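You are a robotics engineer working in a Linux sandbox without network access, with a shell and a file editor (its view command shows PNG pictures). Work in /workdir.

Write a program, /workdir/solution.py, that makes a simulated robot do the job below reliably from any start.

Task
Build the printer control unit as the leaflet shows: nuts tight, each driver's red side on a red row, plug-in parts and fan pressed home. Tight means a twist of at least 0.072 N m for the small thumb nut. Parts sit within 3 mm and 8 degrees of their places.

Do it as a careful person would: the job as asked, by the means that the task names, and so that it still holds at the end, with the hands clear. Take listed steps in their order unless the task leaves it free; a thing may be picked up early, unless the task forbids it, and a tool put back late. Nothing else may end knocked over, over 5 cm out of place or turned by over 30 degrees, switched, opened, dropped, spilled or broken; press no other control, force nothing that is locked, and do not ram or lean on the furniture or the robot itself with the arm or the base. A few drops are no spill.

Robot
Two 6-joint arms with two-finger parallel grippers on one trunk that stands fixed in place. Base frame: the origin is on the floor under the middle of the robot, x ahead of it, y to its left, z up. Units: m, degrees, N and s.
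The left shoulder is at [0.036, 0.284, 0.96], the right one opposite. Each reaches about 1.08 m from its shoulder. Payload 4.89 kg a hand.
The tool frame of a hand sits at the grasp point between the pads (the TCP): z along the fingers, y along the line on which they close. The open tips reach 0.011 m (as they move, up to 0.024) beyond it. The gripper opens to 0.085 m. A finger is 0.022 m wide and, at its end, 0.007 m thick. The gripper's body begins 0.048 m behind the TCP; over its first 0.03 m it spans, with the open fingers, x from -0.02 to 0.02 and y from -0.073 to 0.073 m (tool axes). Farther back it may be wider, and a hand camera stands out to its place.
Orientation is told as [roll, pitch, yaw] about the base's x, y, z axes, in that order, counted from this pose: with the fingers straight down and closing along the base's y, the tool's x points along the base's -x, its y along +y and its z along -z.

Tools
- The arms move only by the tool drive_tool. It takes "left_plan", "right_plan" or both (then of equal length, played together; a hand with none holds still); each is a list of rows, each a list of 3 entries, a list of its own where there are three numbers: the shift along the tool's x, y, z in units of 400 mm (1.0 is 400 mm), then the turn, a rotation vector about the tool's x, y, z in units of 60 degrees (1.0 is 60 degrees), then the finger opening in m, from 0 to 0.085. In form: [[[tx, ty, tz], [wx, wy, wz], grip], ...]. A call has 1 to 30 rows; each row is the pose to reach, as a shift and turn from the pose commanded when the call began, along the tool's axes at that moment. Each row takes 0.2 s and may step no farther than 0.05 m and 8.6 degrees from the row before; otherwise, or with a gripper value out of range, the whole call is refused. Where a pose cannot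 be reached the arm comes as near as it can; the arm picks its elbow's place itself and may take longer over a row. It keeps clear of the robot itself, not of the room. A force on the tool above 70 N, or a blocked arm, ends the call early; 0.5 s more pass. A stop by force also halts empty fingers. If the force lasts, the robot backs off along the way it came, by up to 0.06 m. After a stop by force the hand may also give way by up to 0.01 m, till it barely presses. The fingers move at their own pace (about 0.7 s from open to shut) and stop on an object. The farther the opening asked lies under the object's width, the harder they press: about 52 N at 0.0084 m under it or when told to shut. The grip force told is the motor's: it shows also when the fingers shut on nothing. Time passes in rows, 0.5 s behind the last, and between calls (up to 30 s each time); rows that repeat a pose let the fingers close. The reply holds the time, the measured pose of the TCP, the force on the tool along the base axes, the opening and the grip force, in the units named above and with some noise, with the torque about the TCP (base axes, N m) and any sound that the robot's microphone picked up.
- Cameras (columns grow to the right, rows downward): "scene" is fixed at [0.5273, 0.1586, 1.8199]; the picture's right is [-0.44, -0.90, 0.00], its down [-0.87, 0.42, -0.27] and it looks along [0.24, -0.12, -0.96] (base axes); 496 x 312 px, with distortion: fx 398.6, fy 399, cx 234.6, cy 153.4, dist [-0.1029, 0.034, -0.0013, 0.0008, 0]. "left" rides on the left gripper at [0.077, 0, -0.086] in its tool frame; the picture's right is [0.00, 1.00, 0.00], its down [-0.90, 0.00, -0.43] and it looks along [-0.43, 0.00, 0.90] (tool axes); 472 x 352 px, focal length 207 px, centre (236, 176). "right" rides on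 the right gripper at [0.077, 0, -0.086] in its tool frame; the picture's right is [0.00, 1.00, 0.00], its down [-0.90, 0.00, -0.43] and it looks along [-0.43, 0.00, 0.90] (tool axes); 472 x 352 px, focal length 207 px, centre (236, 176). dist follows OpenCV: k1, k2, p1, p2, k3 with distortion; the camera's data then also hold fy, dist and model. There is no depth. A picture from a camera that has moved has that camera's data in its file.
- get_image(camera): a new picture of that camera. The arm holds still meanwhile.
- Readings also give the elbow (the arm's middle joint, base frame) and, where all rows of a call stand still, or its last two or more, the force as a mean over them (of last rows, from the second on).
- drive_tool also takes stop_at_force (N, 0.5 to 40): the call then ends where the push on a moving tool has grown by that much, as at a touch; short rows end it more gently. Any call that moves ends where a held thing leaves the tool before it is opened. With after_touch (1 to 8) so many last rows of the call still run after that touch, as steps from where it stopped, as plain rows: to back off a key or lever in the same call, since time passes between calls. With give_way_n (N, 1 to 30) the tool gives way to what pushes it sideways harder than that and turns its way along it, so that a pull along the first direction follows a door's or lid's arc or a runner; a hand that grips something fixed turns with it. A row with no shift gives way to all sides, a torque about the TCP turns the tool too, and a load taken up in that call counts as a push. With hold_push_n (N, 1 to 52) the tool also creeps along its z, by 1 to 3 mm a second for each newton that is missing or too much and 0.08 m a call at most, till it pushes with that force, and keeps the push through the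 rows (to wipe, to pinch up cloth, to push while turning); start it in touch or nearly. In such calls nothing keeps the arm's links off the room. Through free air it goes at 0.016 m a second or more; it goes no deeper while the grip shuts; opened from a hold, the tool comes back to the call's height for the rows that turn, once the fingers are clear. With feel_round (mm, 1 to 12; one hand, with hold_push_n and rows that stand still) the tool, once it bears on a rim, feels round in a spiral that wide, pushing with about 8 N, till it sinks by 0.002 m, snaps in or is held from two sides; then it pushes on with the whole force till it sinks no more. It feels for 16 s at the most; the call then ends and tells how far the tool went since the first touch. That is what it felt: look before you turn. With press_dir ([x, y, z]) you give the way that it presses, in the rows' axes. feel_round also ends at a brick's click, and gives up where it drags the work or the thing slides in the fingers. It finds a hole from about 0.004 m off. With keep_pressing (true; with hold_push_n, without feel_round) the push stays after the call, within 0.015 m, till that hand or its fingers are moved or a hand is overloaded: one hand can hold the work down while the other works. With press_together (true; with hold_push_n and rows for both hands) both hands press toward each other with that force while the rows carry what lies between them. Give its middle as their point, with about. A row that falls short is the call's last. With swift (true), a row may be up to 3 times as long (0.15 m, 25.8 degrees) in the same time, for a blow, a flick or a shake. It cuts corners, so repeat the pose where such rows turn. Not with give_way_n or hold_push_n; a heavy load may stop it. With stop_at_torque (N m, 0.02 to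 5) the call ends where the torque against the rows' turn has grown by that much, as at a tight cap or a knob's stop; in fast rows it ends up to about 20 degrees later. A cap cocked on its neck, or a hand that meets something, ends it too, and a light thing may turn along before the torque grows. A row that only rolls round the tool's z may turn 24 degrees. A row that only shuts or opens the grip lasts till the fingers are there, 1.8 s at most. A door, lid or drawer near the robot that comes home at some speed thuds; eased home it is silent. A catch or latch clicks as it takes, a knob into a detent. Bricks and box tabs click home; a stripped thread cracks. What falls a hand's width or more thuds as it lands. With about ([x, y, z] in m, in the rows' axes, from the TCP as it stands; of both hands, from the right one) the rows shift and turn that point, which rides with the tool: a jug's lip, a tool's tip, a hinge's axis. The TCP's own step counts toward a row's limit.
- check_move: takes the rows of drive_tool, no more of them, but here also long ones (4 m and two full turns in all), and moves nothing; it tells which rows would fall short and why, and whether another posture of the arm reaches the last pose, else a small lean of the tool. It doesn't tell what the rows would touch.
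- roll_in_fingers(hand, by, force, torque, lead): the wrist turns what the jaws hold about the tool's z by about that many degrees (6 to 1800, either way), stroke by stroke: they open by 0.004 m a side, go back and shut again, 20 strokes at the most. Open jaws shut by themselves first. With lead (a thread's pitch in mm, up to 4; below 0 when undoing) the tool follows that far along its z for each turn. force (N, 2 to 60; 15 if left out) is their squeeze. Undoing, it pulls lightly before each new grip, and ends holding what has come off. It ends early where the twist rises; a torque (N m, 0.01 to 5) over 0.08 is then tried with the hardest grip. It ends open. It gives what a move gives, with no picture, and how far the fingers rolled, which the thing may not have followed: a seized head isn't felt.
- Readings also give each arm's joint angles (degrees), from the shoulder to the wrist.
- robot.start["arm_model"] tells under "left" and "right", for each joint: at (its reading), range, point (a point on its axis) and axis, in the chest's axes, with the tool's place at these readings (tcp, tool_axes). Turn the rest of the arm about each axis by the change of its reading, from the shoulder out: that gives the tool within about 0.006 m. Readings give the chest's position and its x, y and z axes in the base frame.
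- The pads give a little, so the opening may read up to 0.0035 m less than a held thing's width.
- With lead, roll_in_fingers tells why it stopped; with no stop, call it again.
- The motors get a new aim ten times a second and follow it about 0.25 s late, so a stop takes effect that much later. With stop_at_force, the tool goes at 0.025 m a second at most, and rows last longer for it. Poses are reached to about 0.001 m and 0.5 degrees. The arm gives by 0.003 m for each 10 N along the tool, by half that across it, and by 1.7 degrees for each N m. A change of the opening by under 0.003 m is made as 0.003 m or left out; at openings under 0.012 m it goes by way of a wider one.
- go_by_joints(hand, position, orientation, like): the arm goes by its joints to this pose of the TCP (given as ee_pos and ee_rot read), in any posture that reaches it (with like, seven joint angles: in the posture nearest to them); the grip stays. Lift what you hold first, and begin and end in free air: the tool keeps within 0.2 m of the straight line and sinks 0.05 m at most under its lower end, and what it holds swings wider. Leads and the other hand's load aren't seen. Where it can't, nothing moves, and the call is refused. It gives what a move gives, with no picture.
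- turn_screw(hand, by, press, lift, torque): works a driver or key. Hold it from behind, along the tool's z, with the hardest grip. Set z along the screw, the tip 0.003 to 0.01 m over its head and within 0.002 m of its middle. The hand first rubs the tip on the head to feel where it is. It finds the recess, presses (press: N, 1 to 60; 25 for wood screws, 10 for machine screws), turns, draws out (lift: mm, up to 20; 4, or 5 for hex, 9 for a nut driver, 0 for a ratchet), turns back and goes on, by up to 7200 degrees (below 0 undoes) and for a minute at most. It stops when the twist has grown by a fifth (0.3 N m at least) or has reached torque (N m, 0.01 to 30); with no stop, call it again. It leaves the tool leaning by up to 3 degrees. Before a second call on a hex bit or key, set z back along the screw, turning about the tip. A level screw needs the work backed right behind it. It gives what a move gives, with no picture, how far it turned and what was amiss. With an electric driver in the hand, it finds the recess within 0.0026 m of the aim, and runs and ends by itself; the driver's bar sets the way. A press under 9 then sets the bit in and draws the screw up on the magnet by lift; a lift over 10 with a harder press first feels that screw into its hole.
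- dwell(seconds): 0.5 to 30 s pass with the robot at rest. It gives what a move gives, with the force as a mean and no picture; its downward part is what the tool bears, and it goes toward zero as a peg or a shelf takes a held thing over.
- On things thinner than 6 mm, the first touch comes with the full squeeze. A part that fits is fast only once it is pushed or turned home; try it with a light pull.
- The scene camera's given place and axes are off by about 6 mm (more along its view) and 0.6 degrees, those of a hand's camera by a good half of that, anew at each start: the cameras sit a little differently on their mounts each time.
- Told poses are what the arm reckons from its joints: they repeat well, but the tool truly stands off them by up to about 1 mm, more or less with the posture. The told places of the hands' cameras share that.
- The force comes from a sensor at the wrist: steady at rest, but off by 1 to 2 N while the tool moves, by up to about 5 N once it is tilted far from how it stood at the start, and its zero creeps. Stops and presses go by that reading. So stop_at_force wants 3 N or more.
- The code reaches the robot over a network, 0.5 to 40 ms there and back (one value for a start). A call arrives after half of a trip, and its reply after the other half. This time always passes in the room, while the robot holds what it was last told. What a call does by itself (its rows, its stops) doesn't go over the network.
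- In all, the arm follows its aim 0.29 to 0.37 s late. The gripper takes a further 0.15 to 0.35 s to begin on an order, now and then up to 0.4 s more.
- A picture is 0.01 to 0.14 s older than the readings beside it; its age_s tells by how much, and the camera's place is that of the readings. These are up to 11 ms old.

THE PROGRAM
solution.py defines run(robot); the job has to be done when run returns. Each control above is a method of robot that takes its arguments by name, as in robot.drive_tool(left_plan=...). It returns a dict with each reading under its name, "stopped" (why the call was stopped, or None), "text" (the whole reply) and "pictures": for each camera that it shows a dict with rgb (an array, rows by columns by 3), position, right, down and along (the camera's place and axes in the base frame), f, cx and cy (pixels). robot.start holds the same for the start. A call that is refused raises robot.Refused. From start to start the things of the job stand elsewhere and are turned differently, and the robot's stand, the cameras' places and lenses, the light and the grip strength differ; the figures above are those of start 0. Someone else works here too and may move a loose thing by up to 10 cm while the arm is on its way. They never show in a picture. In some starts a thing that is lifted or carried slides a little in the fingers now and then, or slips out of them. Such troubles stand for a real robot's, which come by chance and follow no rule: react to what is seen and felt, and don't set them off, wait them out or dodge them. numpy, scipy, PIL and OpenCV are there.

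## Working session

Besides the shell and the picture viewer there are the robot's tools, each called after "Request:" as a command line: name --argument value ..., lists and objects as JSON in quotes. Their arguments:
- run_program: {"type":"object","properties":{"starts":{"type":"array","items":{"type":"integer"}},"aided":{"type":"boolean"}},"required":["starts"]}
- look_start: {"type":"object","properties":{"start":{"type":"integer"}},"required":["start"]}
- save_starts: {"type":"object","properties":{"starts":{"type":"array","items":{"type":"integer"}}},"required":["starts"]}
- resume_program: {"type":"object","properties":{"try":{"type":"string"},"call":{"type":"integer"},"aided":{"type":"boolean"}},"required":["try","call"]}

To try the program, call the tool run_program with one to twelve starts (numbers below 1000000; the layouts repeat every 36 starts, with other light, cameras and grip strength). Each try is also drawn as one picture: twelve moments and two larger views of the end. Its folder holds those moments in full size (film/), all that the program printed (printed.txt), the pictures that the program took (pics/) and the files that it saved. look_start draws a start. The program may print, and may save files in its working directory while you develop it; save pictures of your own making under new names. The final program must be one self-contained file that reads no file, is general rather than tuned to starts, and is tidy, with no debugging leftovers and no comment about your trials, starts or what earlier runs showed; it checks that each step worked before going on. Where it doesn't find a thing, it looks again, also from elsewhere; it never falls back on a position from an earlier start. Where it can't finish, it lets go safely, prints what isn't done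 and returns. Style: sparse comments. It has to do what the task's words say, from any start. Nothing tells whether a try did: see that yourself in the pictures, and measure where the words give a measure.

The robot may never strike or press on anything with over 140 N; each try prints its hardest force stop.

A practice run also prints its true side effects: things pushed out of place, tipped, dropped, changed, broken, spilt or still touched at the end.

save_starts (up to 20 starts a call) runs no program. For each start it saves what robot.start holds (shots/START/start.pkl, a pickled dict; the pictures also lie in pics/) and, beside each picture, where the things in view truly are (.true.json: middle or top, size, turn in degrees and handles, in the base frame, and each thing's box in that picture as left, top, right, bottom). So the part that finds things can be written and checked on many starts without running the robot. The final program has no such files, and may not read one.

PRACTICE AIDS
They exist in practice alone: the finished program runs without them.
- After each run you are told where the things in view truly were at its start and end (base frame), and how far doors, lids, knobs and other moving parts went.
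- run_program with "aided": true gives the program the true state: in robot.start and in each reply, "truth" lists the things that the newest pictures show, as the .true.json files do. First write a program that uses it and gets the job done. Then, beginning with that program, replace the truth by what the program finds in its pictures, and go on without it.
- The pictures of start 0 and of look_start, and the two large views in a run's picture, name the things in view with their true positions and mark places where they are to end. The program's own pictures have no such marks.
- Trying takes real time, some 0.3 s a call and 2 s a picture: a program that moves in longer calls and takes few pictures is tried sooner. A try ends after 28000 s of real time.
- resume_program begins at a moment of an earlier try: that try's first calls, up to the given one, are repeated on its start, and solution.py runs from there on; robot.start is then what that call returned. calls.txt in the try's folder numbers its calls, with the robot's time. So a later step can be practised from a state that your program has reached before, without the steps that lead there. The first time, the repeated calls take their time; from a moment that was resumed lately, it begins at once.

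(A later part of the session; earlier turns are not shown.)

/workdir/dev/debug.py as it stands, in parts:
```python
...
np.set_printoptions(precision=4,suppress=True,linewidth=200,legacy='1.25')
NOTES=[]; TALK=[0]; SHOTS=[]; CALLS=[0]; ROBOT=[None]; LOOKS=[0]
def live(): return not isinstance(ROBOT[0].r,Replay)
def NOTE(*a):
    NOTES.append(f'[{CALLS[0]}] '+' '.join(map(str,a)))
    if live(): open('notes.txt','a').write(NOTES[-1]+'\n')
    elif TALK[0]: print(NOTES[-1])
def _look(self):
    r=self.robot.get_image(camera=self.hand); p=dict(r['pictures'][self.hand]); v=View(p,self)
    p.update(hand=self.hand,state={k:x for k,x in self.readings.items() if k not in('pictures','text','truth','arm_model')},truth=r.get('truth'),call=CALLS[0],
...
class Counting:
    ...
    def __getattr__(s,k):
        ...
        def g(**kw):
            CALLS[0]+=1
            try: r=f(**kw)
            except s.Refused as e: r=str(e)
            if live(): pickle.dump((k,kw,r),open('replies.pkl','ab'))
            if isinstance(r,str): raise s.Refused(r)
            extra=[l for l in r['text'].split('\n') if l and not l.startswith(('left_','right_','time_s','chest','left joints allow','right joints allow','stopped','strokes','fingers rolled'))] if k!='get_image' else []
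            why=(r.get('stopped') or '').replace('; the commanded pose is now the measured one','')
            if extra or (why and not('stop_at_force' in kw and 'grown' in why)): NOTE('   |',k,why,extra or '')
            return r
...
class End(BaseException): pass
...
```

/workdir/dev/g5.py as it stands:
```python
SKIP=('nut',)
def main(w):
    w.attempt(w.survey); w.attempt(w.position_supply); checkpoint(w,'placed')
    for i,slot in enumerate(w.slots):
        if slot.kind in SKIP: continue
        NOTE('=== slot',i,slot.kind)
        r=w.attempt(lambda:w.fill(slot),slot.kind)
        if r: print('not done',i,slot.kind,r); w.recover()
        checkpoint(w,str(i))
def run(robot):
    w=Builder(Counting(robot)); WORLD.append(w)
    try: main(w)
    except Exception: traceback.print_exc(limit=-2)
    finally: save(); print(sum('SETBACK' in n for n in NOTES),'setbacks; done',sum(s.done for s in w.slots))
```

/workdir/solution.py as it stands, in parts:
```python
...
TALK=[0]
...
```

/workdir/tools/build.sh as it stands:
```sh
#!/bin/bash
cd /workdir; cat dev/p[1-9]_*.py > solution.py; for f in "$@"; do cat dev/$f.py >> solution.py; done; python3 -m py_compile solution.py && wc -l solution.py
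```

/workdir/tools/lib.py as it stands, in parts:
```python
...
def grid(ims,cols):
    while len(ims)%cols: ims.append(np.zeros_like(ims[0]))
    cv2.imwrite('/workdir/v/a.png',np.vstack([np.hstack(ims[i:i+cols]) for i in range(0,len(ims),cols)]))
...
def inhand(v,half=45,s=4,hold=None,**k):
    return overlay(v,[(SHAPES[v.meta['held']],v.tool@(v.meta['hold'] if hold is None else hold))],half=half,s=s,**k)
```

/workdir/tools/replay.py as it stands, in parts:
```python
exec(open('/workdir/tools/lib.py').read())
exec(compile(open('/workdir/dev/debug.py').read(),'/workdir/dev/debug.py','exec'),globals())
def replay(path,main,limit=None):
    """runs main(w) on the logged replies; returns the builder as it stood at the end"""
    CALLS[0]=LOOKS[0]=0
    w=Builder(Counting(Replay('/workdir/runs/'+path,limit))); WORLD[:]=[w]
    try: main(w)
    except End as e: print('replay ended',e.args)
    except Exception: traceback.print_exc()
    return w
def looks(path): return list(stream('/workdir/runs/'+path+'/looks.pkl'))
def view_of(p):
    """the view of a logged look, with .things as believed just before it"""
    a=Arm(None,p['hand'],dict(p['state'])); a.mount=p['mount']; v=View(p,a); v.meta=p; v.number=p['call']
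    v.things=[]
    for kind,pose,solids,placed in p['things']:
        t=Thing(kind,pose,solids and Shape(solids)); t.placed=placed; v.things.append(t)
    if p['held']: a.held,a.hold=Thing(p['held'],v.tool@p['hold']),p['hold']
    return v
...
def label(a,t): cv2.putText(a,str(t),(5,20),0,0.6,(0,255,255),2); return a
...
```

```bash
cd /workdir; python3 - <<'EOF'
p='dev/debug.py'; s=open(p).read()
s=s.replace("    elif TALK[0]: print(NOTES[-1])\n","    elif TALK[0]: print(NOTES[-1])\n    if a[0]=='SETBACK' and sum('SETBACK' in n for n in NOTES)>=LIMIT[0]: raise End()\n").replace("NOTES=[];","LIMIT=[99]; NOTES=[];")
open(p,'w').write(s)
p='dev/g5.py'; s=open(p).read()
s=s.replace("    except Exception:","    except End: pass\n    except Exception:").replace("SKIP=('nut',)","SKIP=('nut',); LIMIT[0]=3")
open(p,'w').write(s)
EOF
tools/build.sh debug g5
```

```text
1975 solution.py
```

Request:
run_program --starts '[2,3,7,11]' --aided true

```text
start 2: the program ran to its end; ended at 427 s after 250 calls; force stops 0; side effects: cu driver3 is still touched; picture: runs/016_start2/film.png
truly, at the start (base frame, m): power supply middle [0.867, 0.002, 0.758], turned -90.0 degrees; printer mainboard middle [0.807, -0.275, 0.747], turned -77.0 degrees; nylon standoff middle [0.947, 0.13, 0.736], turned 87.0 degrees; nylon standoff middle [0.689, 0.316, 0.736], turned 1.0 degrees; nylon standoff middle [0.762, 0.126, 0.736], turned 41.0 degrees; nylon standoff middle [0.672, 0.252, 0.736], turned -17.0 degrees; small thumb nut middle [0.817, -0.144, 0.736], turned 144.0 degrees; small thumb nut middle [0.667, -0.266, 0.736], turned -122.0 degrees; small thumb nut middle [0.731, 0.174, 0.736], turned -80.0 degrees; small thumb nut middle [0.673, -0.192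, 0.736], turned 112.0 degrees; stepper driver middle [0.743, 0.385, 0.737], turned -102.0 degrees; stepper driver middle [0.712, 0.011, 0.737], turned -94.0 degrees; stepper driver middle [0.841, 0.391, 0.737], turned -158.0 degrees; stepper driver middle [0.72, 0.225, 0.737], turned -89.0 degrees; red fuse middle [0.923, 0.23, 0.732], turned 88.0 degrees; blue fuse middle [0.668, 0.195, 0.732], turned 95.0 degrees
truly, at the end (base frame, m): power supply middle [0.839, -0.01, 0.758], turned -90.0 degrees; printer mainboard middle [0.839, -0.009, 0.783], turned -90.0 degrees; nylon standoff middle [0.858, -0.089, 0.772], turned 62.0 degrees; nylon standoff middle [0.858, 0.069, 0.772], turned -57.0 degrees; nylon standoff middle [0.819, -0.089, 0.772], turned -42.0 degrees; small thumb nut middle [0.88, -0.194, 0.736], turned 145.0 degrees; small thumb nut middle [0.667, -0.266, 0.736], turned -122.0 degrees; small thumb nut middle [0.731, 0.174, 0.736], turned -80.0 degrees; small thumb nut middle [0.673, -0.192, 0.736], turned 112.0 degrees; stepper driver middle [0.854, 0.03, 0.793], turned -91.0 degrees; stepper driver middle [0.78, 0.165, 0.789], turned 88.0 degrees; red fuse middle [0.923, 0.23, 0.732], turned 88.0 degrees; blue fuse middle [0.668, 0.195, 0.732], turned 95.0 degrees; yellow relay middle [0.738, 0.339, 0.737], turned 27.0 degrees; green terminal plug middle [0.728, 0.27, 0.736], turned 79.0 degrees; green terminal plug middle [0.951, -0.044, 0.736], turned 66.0 degrees
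3 setbacks; done 6

start 3: the program ran to its end; ended at 503 s after 258 calls; force stops 0; side effects: cu driver0 is still touched; cu driver3 is still touched; picture: runs/016_start3/film.png
truly, at the start (base frame, m): power supply middle [0.883, -0.022, 0.758], turned -88.0 degrees; printer mainboard middle [0.878, -0.257, 0.747], turned -62.0 degrees; nylon standoff middle [0.768, 0.221, 0.736], turned 90.0 degrees; nylon standoff middle [0.785, -0.062, 0.736], turned 40.0 degrees; nylon standoff middle [0.939, 0.13, 0.736], turned -81.0 degrees; nylon standoff middle [0.893, 0.442, 0.736], turned 146.0 degrees; small thumb nut middle [0.731, -0.212, 0.736], turned 114.0 degrees; small thumb nut middle [0.691, -0.208, 0.736], turned -88.0 degrees; small thumb nut middle [0.746, -0.309, 0.736], turned 141.0 degrees; small thumb nut middle [0.77, -0.26, 0.736], turned 49.0 degrees; stepper driver middle [0.845, 0.408, 0.737], turned 152.0 degrees; stepper driver middle [0.929, 0.356, 0.737], turned -160.0 degrees; stepper driver middle [0.717, 0.244, 0.737], turned 174.0 degrees; stepper driver middle [0.795, 0.186, 0.737], turned -162.0 degrees; red fuse middle [0.717, 0.369, 0.732], turned 173.0 degrees; blue fuse middle [0.733, 0.171, 0.732], turned 167.0 degrees
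truly, at the end (base frame, m): power supply middle [0.795, -0.01, 0.758], turned -88.0 degrees; printer mainboard middle [0.796, -0.011, 0.783], turned -88.0 degrees; nylon standoff middle [0.812, 0.069, 0.772], turned 125.0 degrees; nylon standoff middle [0.817, -0.089, 0.772], turned -107.0 degrees; nylon standoff middle [0.779, -0.089, 0.772], turned 110.0 degrees; small thumb nut middle [0.731, -0.212, 0.736], turned 114.0 degrees; small thumb nut middle [0.691, -0.208, 0.736], turned -88.0 degrees; small thumb nut middle [0.746, -0.309, 0.736], turned 141.0 degrees; small thumb nut middle [0.77, -0.26, 0.736], turned 49.0 degrees; stepper driver middle [0.601, -0.44, 0.904], turned -90.0 degrees; stepper driver middle [0.929, 0.356, 0.737], turned -160.0 degrees; stepper driver middle [0.81, 0.029, 0.793], turned -89.0 degrees; stepper driver middle [0.74, 0.235, 0.79], turned 91.0 degrees; red fuse middle [0.717, 0.369, 0.732], turned 173.0 degrees; blue fuse middle [0.733, 0.171, 0.732], turned 167.0 degrees; yellow relay middle [0.707, 0.171, 0.737], turned 113.0 degrees
3 setbacks; done 6

start 7: the program ran to its end; ended at 349 s after 199 calls; force stops 0; side effects: none; picture: runs/016_start7/film.png
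truly, at the start (base frame, m): power supply middle [0.888, 0.026, 0.758], turned -85.0 degrees; printer mainboard middle [0.851, -0.236, 0.747], turned -101.0 degrees; nylon standoff middle [0.74, 0.241, 0.736], turned 19.0 degrees; nylon standoff middle [0.675, 0.338, 0.736], turned 111.0 degrees; nylon standoff middle [0.675, 0.468, 0.736], turned -149.0 degrees; nylon standoff middle [0.754, 0.369, 0.736], turned 88.0 degrees; small thumb nut middle [0.754, -0.155, 0.736], turned 68.0 degrees; small thumb nut middle [0.673, -0.329, 0.736], turned -131.0 degrees; small thumb nut middle [0.671, -0.177, 0.736], turned -95.0 degrees; small thumb nut middle [0.817, -0.113, 0.736], turned 12.0 degrees; stepper driver middle [0.805, 0.444, 0.737], turned -19.0 degrees; stepper driver middle [0.934, 0.435, 0.737], turned -91.0 degrees; stepper driver middle [0.678, 0.149, 0.737], turned -60.0 degrees; stepper driver middle [0.777, 0.515, 0.737], turned 107.0 degrees; red fuse middle [0.711, 0.158, 0.732], turned 153.0 degrees; blue fuse middle [0.679, 0.39, 0.732], turned 160.0 degrees
truly, at the end (base frame, m): power supply middle [0.723, 0.01, 0.758], turned -86.0 degrees; printer mainboard middle [0.85, -0.235, 0.747], turned -106.0 degrees; nylon standoff middle [0.748, -0.067, 0.772], turned 21.0 degrees; nylon standoff middle [0.711, -0.07, 0.772], turned 95.0 degrees; nylon standoff middle [0.737, 0.091, 0.772], turned -175.0 degrees; nylon standoff middle [0.699, 0.088, 0.772], turned -67.0 degrees; small thumb nut middle [0.754, -0.155, 0.736], turned 68.0 degrees; small thumb nut middle [0.673, -0.329, 0.736], turned -131.0 degrees; small thumb nut middle [0.671, -0.177, 0.736], turned -95.0 degrees; small thumb nut middle [0.817, -0.113, 0.736], turned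 12.0 degrees; stepper driver middle [0.805, 0.444, 0.737], turned -19.0 degrees; stepper driver middle [0.934, 0.435, 0.737], turned -91.0 degrees; stepper driver middle [0.678, 0.149, 0.737], turned -60.0 degrees; stepper driver middle [0.777, 0.515, 0.737], turned 107.0 degrees; red fuse middle [0.711, 0.158, 0.732], turned 153.0 degrees; blue fuse middle [0.679, 0.39, 0.732], turned 160.0 degrees
3 setbacks; done 4

start 11: the program ran to its end; ended at 638 s after 316 calls; force stops 0; side effects: cu driver0 on the floor; cu board is still touched; picture: runs/016_start11/film.png
truly, at the start (base frame, m): power supply middle [0.937, -0.02, 0.758], turned -84.0 degrees; printer mainboard middle [0.906, -0.252, 0.747], turned -97.0 degrees; nylon standoff middle [0.825, 0.208, 0.736], turned 166.0 degrees; nylon standoff middle [0.805, 0.415, 0.736], turned 89.0 degrees; nylon standoff middle [0.733, 0.043, 0.736], turned 178.0 degrees; small thumb nut middle [0.991, -0.21, 0.736], turned -46.0 degrees; small thumb nut middle [0.834, -0.067, 0.736], turned -13.0 degrees; small thumb nut middle [0.804, -0.12, 0.736], turned 123.0 degrees; small thumb nut middle [0.784, -0.249, 0.736], turned 177.0 degrees; stepper driver middle [0.781, 0.246, 0.737], turned -62.0 degrees; stepper driver middle [0.751, 0.148, 0.737], turned 141.0 degrees; stepper driver middle [0.824, 0.018, 0.737], turned 128.0 degrees; stepper driver middle [0.773, 0.089, 0.737], turned -2.0 degrees; red fuse middle [0.728, 0.383, 0.732], turned -139.0 degrees; blue fuse middle [0.818, 0.361, 0.732], turned 57.0 degrees; yellow relay middle [0.919, 0.392, 0.737], turned -120.0 degrees
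truly, at the end (base frame, m): power supply middle [0.757, -0.049, 0.758], turned -86.0 degrees; printer mainboard middle [0.758, -0.048, 0.783], turned -86.0 degrees; nylon standoff middle [0.744, -0.129, 0.772], turned 53.0 degrees; nylon standoff middle [0.733, 0.028, 0.772], turned -102.0 degrees; nylon standoff middle [0.782, -0.126, 0.772], turned -57.0 degrees; small thumb nut middle [0.991, -0.21, 0.736], turned -46.0 degrees; small thumb nut middle [0.731, -0.232, 0.736], turned -13.0 degrees; small thumb nut middle [0.831, -0.211, 0.736], turned 123.0 degrees; small thumb nut middle [0.784, -0.249, 0.736], turned 177.0 degrees; stepper driver middle [0.77, -0.008, 0.793], turned -86.0 degrees; stepper driver middle [0.771, -0.034, 0.793], turned -86.0 degrees; stepper driver middle [0.773, 0.089, 0.737], turned -2.0 degrees; yellow relay middle [0.919, 0.392, 0.737], turned -120.0 degrees; green terminal plug middle [0.802, 0.148, 0.736], turned 12.0 degrees; green terminal plug middle [0.975, 0.364, 0.736], turned -38.0 degrees; orange fan bridge middle [0.753, 0.507, 0.752], turned 165.0 degrees
3 setbacks; done 7
```

```bash
cd /workdir; for s in 2 3; do echo START $s; sed -n '/=== slot 9/,$p' runs/016_start$s/notes.txt | grep -v "locate\|checkpoint" | cut -c1-190; done
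```

```text
START 2
[194] === slot 9 driver
[200] descent driver pass lowest False touched False early 0.3 [-0.2  0.7 -1. ]
[201] grip width 20.3 of 20.5
[205] hold driver 39 q [0.38, 0.4] moved [-0.02 -0.02 -0.02] [ 0.  -0.7  0. ]
[209] handover touched False early 0.1 width 9.1 of 9.4 [-0.7  2.  -3.8] [ 1.  -2.9  0.6]
[215] hold driver 40 q [0.64, 0.37] moved [-0.85  0.02 -0.29] [-0. -0.  0.]
[220] hold driver 41 q [0.63, 0.25] moved [ 0.02  0.01 -0.04] [-0.  0.  0.]
[225] hold driver 42 q [0.65, 0.26] moved [ 0.02 -0.   -0.02] [ 0.  0. -0.]
[230]    | drive_tool stopped in row 6 (left hand): the force on the tool changed by as much as was asked; the commanded pose now lies on the row's line, as far along as the tool got 
[230] touch driver rise 4.9 [-0.4 -0.1  1.7]
[231]    | drive_tool  ['the left tool went since the first touch: [0.0005, 0.0014, -0.0016]']
[231] felt driver rise 3.1 [-4.6 -3.3  8.7] 9.1
[232] hold driver 43 q [0.65, 0.18] moved [-0.01  0.02 -0.03] [-0.  0.  0.]
[232] seen rise 3.6
[237]    | drive_tool stopped in row 5 (left hand): the force on the tool changed by as much as was asked; the commanded pose now lies on the row's line, as far along as the tool got 
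[237] probe driver 3.9
[238]    | drive_tool  ['heard: snap']
[238] pressed -0.4 [-11.9   4.9  48.9]
[239] === slot 10 driver
[240] SETBACK driver Setback('the left arm did not arrive: None') travel
[245]    | drive_tool stopped in row 7 (left hand): the force on the tool changed by as much as was asked; the commanded pose now lies on the row's line, as far along as the tool got 
[245] descent driver pass lowest True touched True early -1.6 [-0.4  0.6  1.7]
[247] grip width 20.3 of 20.5
[250] hold driver 45 q [0.27, 0.45] moved [-4.04 -0.05  2.67] [ -0.1 -24.6   0.1]
[250] SETBACK driver Setback('it has slid too far into the fingers to be passed on') hand_over
[250] memory MB 286 cpu 35
START 3
[160] === slot 9 driver
[165]    | drive_tool stopped in row 7 (right hand): the force on the tool changed by as much as was asked; the commanded pose now lies on the row's line, as far along as the tool got 
[165] descent driver pass lowest True touched True early -1.3 [-0.7  0.5  1.3]
[167] grip width 20.3 of 20.5
[170] hold driver 33 q [0.43, 0.51] moved [ 0.08  0.   -0.03] [ 0.  -1.1 -0. ]
[174] handover touched False early -0.2 width 9.2 of 9.4 [0.6 1.7 0.4] [-0.2 -0.5  0.7]
[179] hold driver 34 q [0.47, 0.33] moved [-0.37  0.02 -0.13] [-0. -0.  0.]
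[181] hold driver 35 q [0.49, 0.18] moved [ 0.05  0.01 -0.09] [-0.   0.1  0. ]
[186]    | drive_tool stopped in row 6 (left hand): the force on the tool changed by as much as was asked; the commanded pose now lies on the row's line, as far along as the tool got 
[186] touch driver rise 4.9 [ 1.2 -0.2  0.7]
[187]    | drive_tool  ['the left tool went since the first touch: [-0.0002, -0.0008, -0.0019]']
[187] felt driver rise 2.6 [1.5 0.8 8.3] 9.2
[188] hold driver 36 q [0.57, 0.22] moved [ 0.04  0.01 -0.08] [-0.   0.1  0. ]
[188] seen rise 2.9
[193]    | drive_tool stopped in row 6 (left hand): the force on the tool changed by as much as was asked; the commanded pose now lies on the row's line, as far along as the tool got 
[193] probe driver 3.2
[194]    | drive_tool  ['heard: snap']
[194] pressed -0.4 [-8.3  5.3 49.3]
[195] === slot 10 driver
[196] SETBACK driver Setback('the left arm did not arrive: None') travel
[201]    | drive_tool stopped in row 7 (left hand): the force on the tool changed by as much as was asked; the commanded pose now lies on the row's line, as far along as the tool got 
[201] descent driver pass lowest True touched True early -1.2 [ 0.7 -0.3  0.1]
[203] grip width 20.3 of 20.5
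[207] hold driver 38 q [0.37, 0.42] moved [ 0.4 -0.   0.1] [ 0. -1.  0.]
[212] handover touched False early 0.1 width 9.2 of 9.4 [-0.1  0.4  0.4] [ 0.8  0.7 -0.8]
[218] hold driver 39 q [0.35, 0.23] moved [11.63 -0.    1.44] [ 0.   0.3 -0. ]
[220] hold driver 40 q [0.24, 0.24] moved [ 0.02  0.08 -0.05] [-0.1  0.2  0.2]
[225] hold driver 41 q [0.29, 0.26] moved [ 0.12  0.07 -0.  ] [-0.1  0.1  0.1]
[230]    | drive_tool stopped in row 6 (right hand): the force on the tool changed by as much as was asked; the commanded pose now lies on the row's line, as far along as the tool got 
[230] touch driver rise 4.1 [0.1 0.  1.5]
[231]    | drive_tool  ['the right tool went since the first touch: [0.0007, -0.0001, -0.0002]']
[231] felt driver rise 3.6 [-3.1  2.5  7.8] 9.2
[232] hold driver 42 q [0.11, 0.1] moved [ 0.08 -0.    0.03] [-0. -0. -0.]
[232] SETBACK driver Setback('it does not sit in the fingers as it should') measure_hold
[233]    | drive_tool stopped in row 23 (right hand): the arm was blocked ['the right forearm leant on something, up to 45 N', 'stops so far: 1']
[234]    | drive_tool  ['the right forearm leant on something, up to 5 N', 'stops so far: 1']
[235]    | drive_tool  ['stops so far: 1']
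[236]    | drive_tool  ['stops so far: 1']
[238]    | drive_tool  ['stops so far: 1']
[239]    | drive_tool  ['stops so far: 1']
[240]    | drive_tool stopped in row 7 (left hand): the force on the tool changed by as much as was asked; the commanded pose now lies on the row's line, as far along as the tool got ['stops
[240] descent driver move lowest True touched True early -0.1 [-0.6  0.4  0.4]
[241]    | drive_tool  ['stops so far: 1']
[242]    | drive_tool  ['stops so far: 1']
[242] grip width 22.0 of 22.0
[243]    | drive_tool  ['stops so far: 1']
[244]    | drive_tool  ['stops so far: 1']
[245]    | drive_tool stopped in row 6 (left hand): the force on the tool changed by as much as was asked; the commanded pose now lies on the row's line, as far along as the tool got ['stops
[246]    | drive_tool  ['stops so far: 1']
[247]    | drive_tool  ['stops so far: 1']
[248]    | drive_tool  ['stops so far: 1']
[249]    | drive_tool  ['stops so far: 1']
[251]    | drive_tool  ['stops so far: 1']
[252]    | drive_tool  ['stops so far: 1']
[253]    | drive_tool stopped in row 7 (left hand): the force on the tool changed by as much as was asked; the commanded pose now lies on the row's line, as far along as the tool got ['stops
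[253] descent driver pass lowest True touched True early -1.3 [ 0.6 -0.2  0.4]
[254]    | drive_tool  ['stops so far: 1']
[255]    | drive_tool  ['stops so far: 1']
[255] grip width 20.3 of 20.5
[256]    | drive_tool  ['stops so far: 1']
[257]    | drive_tool  ['stops so far: 1']
[258] hold driver 45 q [0.36, 0.5] moved [-3.71 -0.11  2.04] [ -0.1 -21.8   0.2]
[258] SETBACK driver Setback('it has slid too far into the fingers to be passed on') hand_over
[258] memory MB 292 cpu 28
```

```bash
cd /workdir; sed -i "s/'stopped','strokes'/'stopped','stops so far','strokes'/; s/'grown' in why/'as much as was asked' in why/" dev/debug.py; F='locate\|checkpoint\|as much as was asked\|stops so far'; echo START 7; sed -n '/=== slot 4/,$p' runs/016_start7/notes.txt | grep -v "$F" | cut -c1-190;  echo START 11; sed -n '/=== slot 9/,$p' runs/016_start11/notes.txt | grep -v "$F" | cut -c1-190
cat > /tmp/v1.py <<'EOF'
exec(open('/workdir/tools/replay.py').read())
ims=[]
for path,calls in (('016_start2',(205,250)),('016_start3',(170,207,218,220,232,258))):
    for p in looks(path):
        if p['call'] in calls: ims.append(label(inhand(view_of(p),half=48,s=4,gain=1.5,found=False),p['call']))
grid(ims,4)
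EOF
python3 /tmp/v1.py
```

```text
START 7
[190] === slot 4 board
[196] descent board set lowest False touched False early -0.3 [-0.2  0.2  0.2]
[197] grip width 56.2 of 56.0
[199]    | drive_tool stopped in row 5 (right hand): the held thing left the tool 
[199] SETBACK board Setback('the right arm did not arrive: stopped in row 5 (right hand): the held thing left the tool; the commanded pose is now the measured one') travel
[199] memory MB 295 cpu 33
START 11
[216] === slot 9 driver
[221] descent driver pass lowest True touched True early -0.5 [ 0.  -0.6  0.3]
[223] grip width 20.3 of 20.5
[226] hold driver 37 q [0.59, 0.58] moved [0.25 0.02 0.07] [ 0.  -0.1 -0. ]
[230] handover touched False early -0.7 width 9.1 of 9.4 [ 0.8 -0.5  3. ] [ 1.4 -0.5 -1.7]
[235] hold driver 38 q [0.27, 0.13] moved [-0.41  0.01 -0.06] [ 0.  -0.1  0. ]
[240] hold driver 39 q [0.37, 0.15] moved [-0.09  0.04  0.02] [ 0.  -0.1  0.1]
[244] touch driver rise 4.0 [1.4 1.3 0.5]
[245]    | drive_tool  ['the left tool went since the first touch: [-0.0008, -0.001, -0.0017]']
[245] felt driver rise 2.2 [3.2 1.9 7. ] 9.1
[246] hold driver 40 q [0.39, 0.22] moved [ 0.04 -0.01  0.06] [-0. -0.  0.]
[246] seen rise 2.3
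[251] probe driver 3.5
[252]    | drive_tool  ['heard: snap']
[252] pressed -0.9 [-7.9  6.8 49.1]
[253] === slot 10 driver
[254] SETBACK driver Setback('the left arm did not arrive: None') travel
[259] descent driver pass lowest True touched True early -0.7 [-0.1  0.5  1.1]
[261] grip width 20.3 of 20.5
[264] hold driver 42 q [0.45, 0.35] moved [ 0.43 -0.05 -0.01] [-0.  -2.1  0.1]
[269] handover touched False early 0.7 width 9.1 of 9.4 [ 2.   2.  -2.4] [ 0.  -2.6  2.9]
[275] hold driver 43 q [0.12, 0.18] moved [ 6.57  0.15 11.42] [-0.2 -8.5  0.2]
[275] SETBACK driver Setback('it does not sit in the fingers as it should') measure_hold
[282] descent driver pass lowest True touched True early -0.6 [ 0.9 -0.7  1. ]
[284] grip width 20.3 of 20.5
[287] hold driver 45 q [0.44, 0.46] moved [0.61 0.01 0.14] [-0. -1.  0.]
[291] handover touched False early 0.2 width 9.1 of 9.4 [ 0.2 -1.   3.1] [ 1.5  0.1 -2.1]
[296] hold driver 46 q [0.32, 0.16] moved [-0.4   0.   -0.02] [ 0.  -0.2 -0. ]
[301] hold driver 47 q [0.34, 0.08] moved [-0.09  0.02  0.03] [-0.  -0.1  0. ]
[306] touch driver rise 3.7 [0.7 0.5 0.9]
[307] felt driver rise -1.4 [-4.3  3.   3. ] 9.1
[308] hold driver 48 q [0.33, 0.04] moved [-0.13  0.02 -0.01] [-0. -0.  0.]
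[308] seen rise -1.3
[313] probe driver 0.2
[314] pressed -0.6 [-12.7   7.7  49.4]
[315] === slot 11 driver
[316] SETBACK driver Setback('the left arm did not arrive: None') travel
[316] memory MB 285 cpu 30
```

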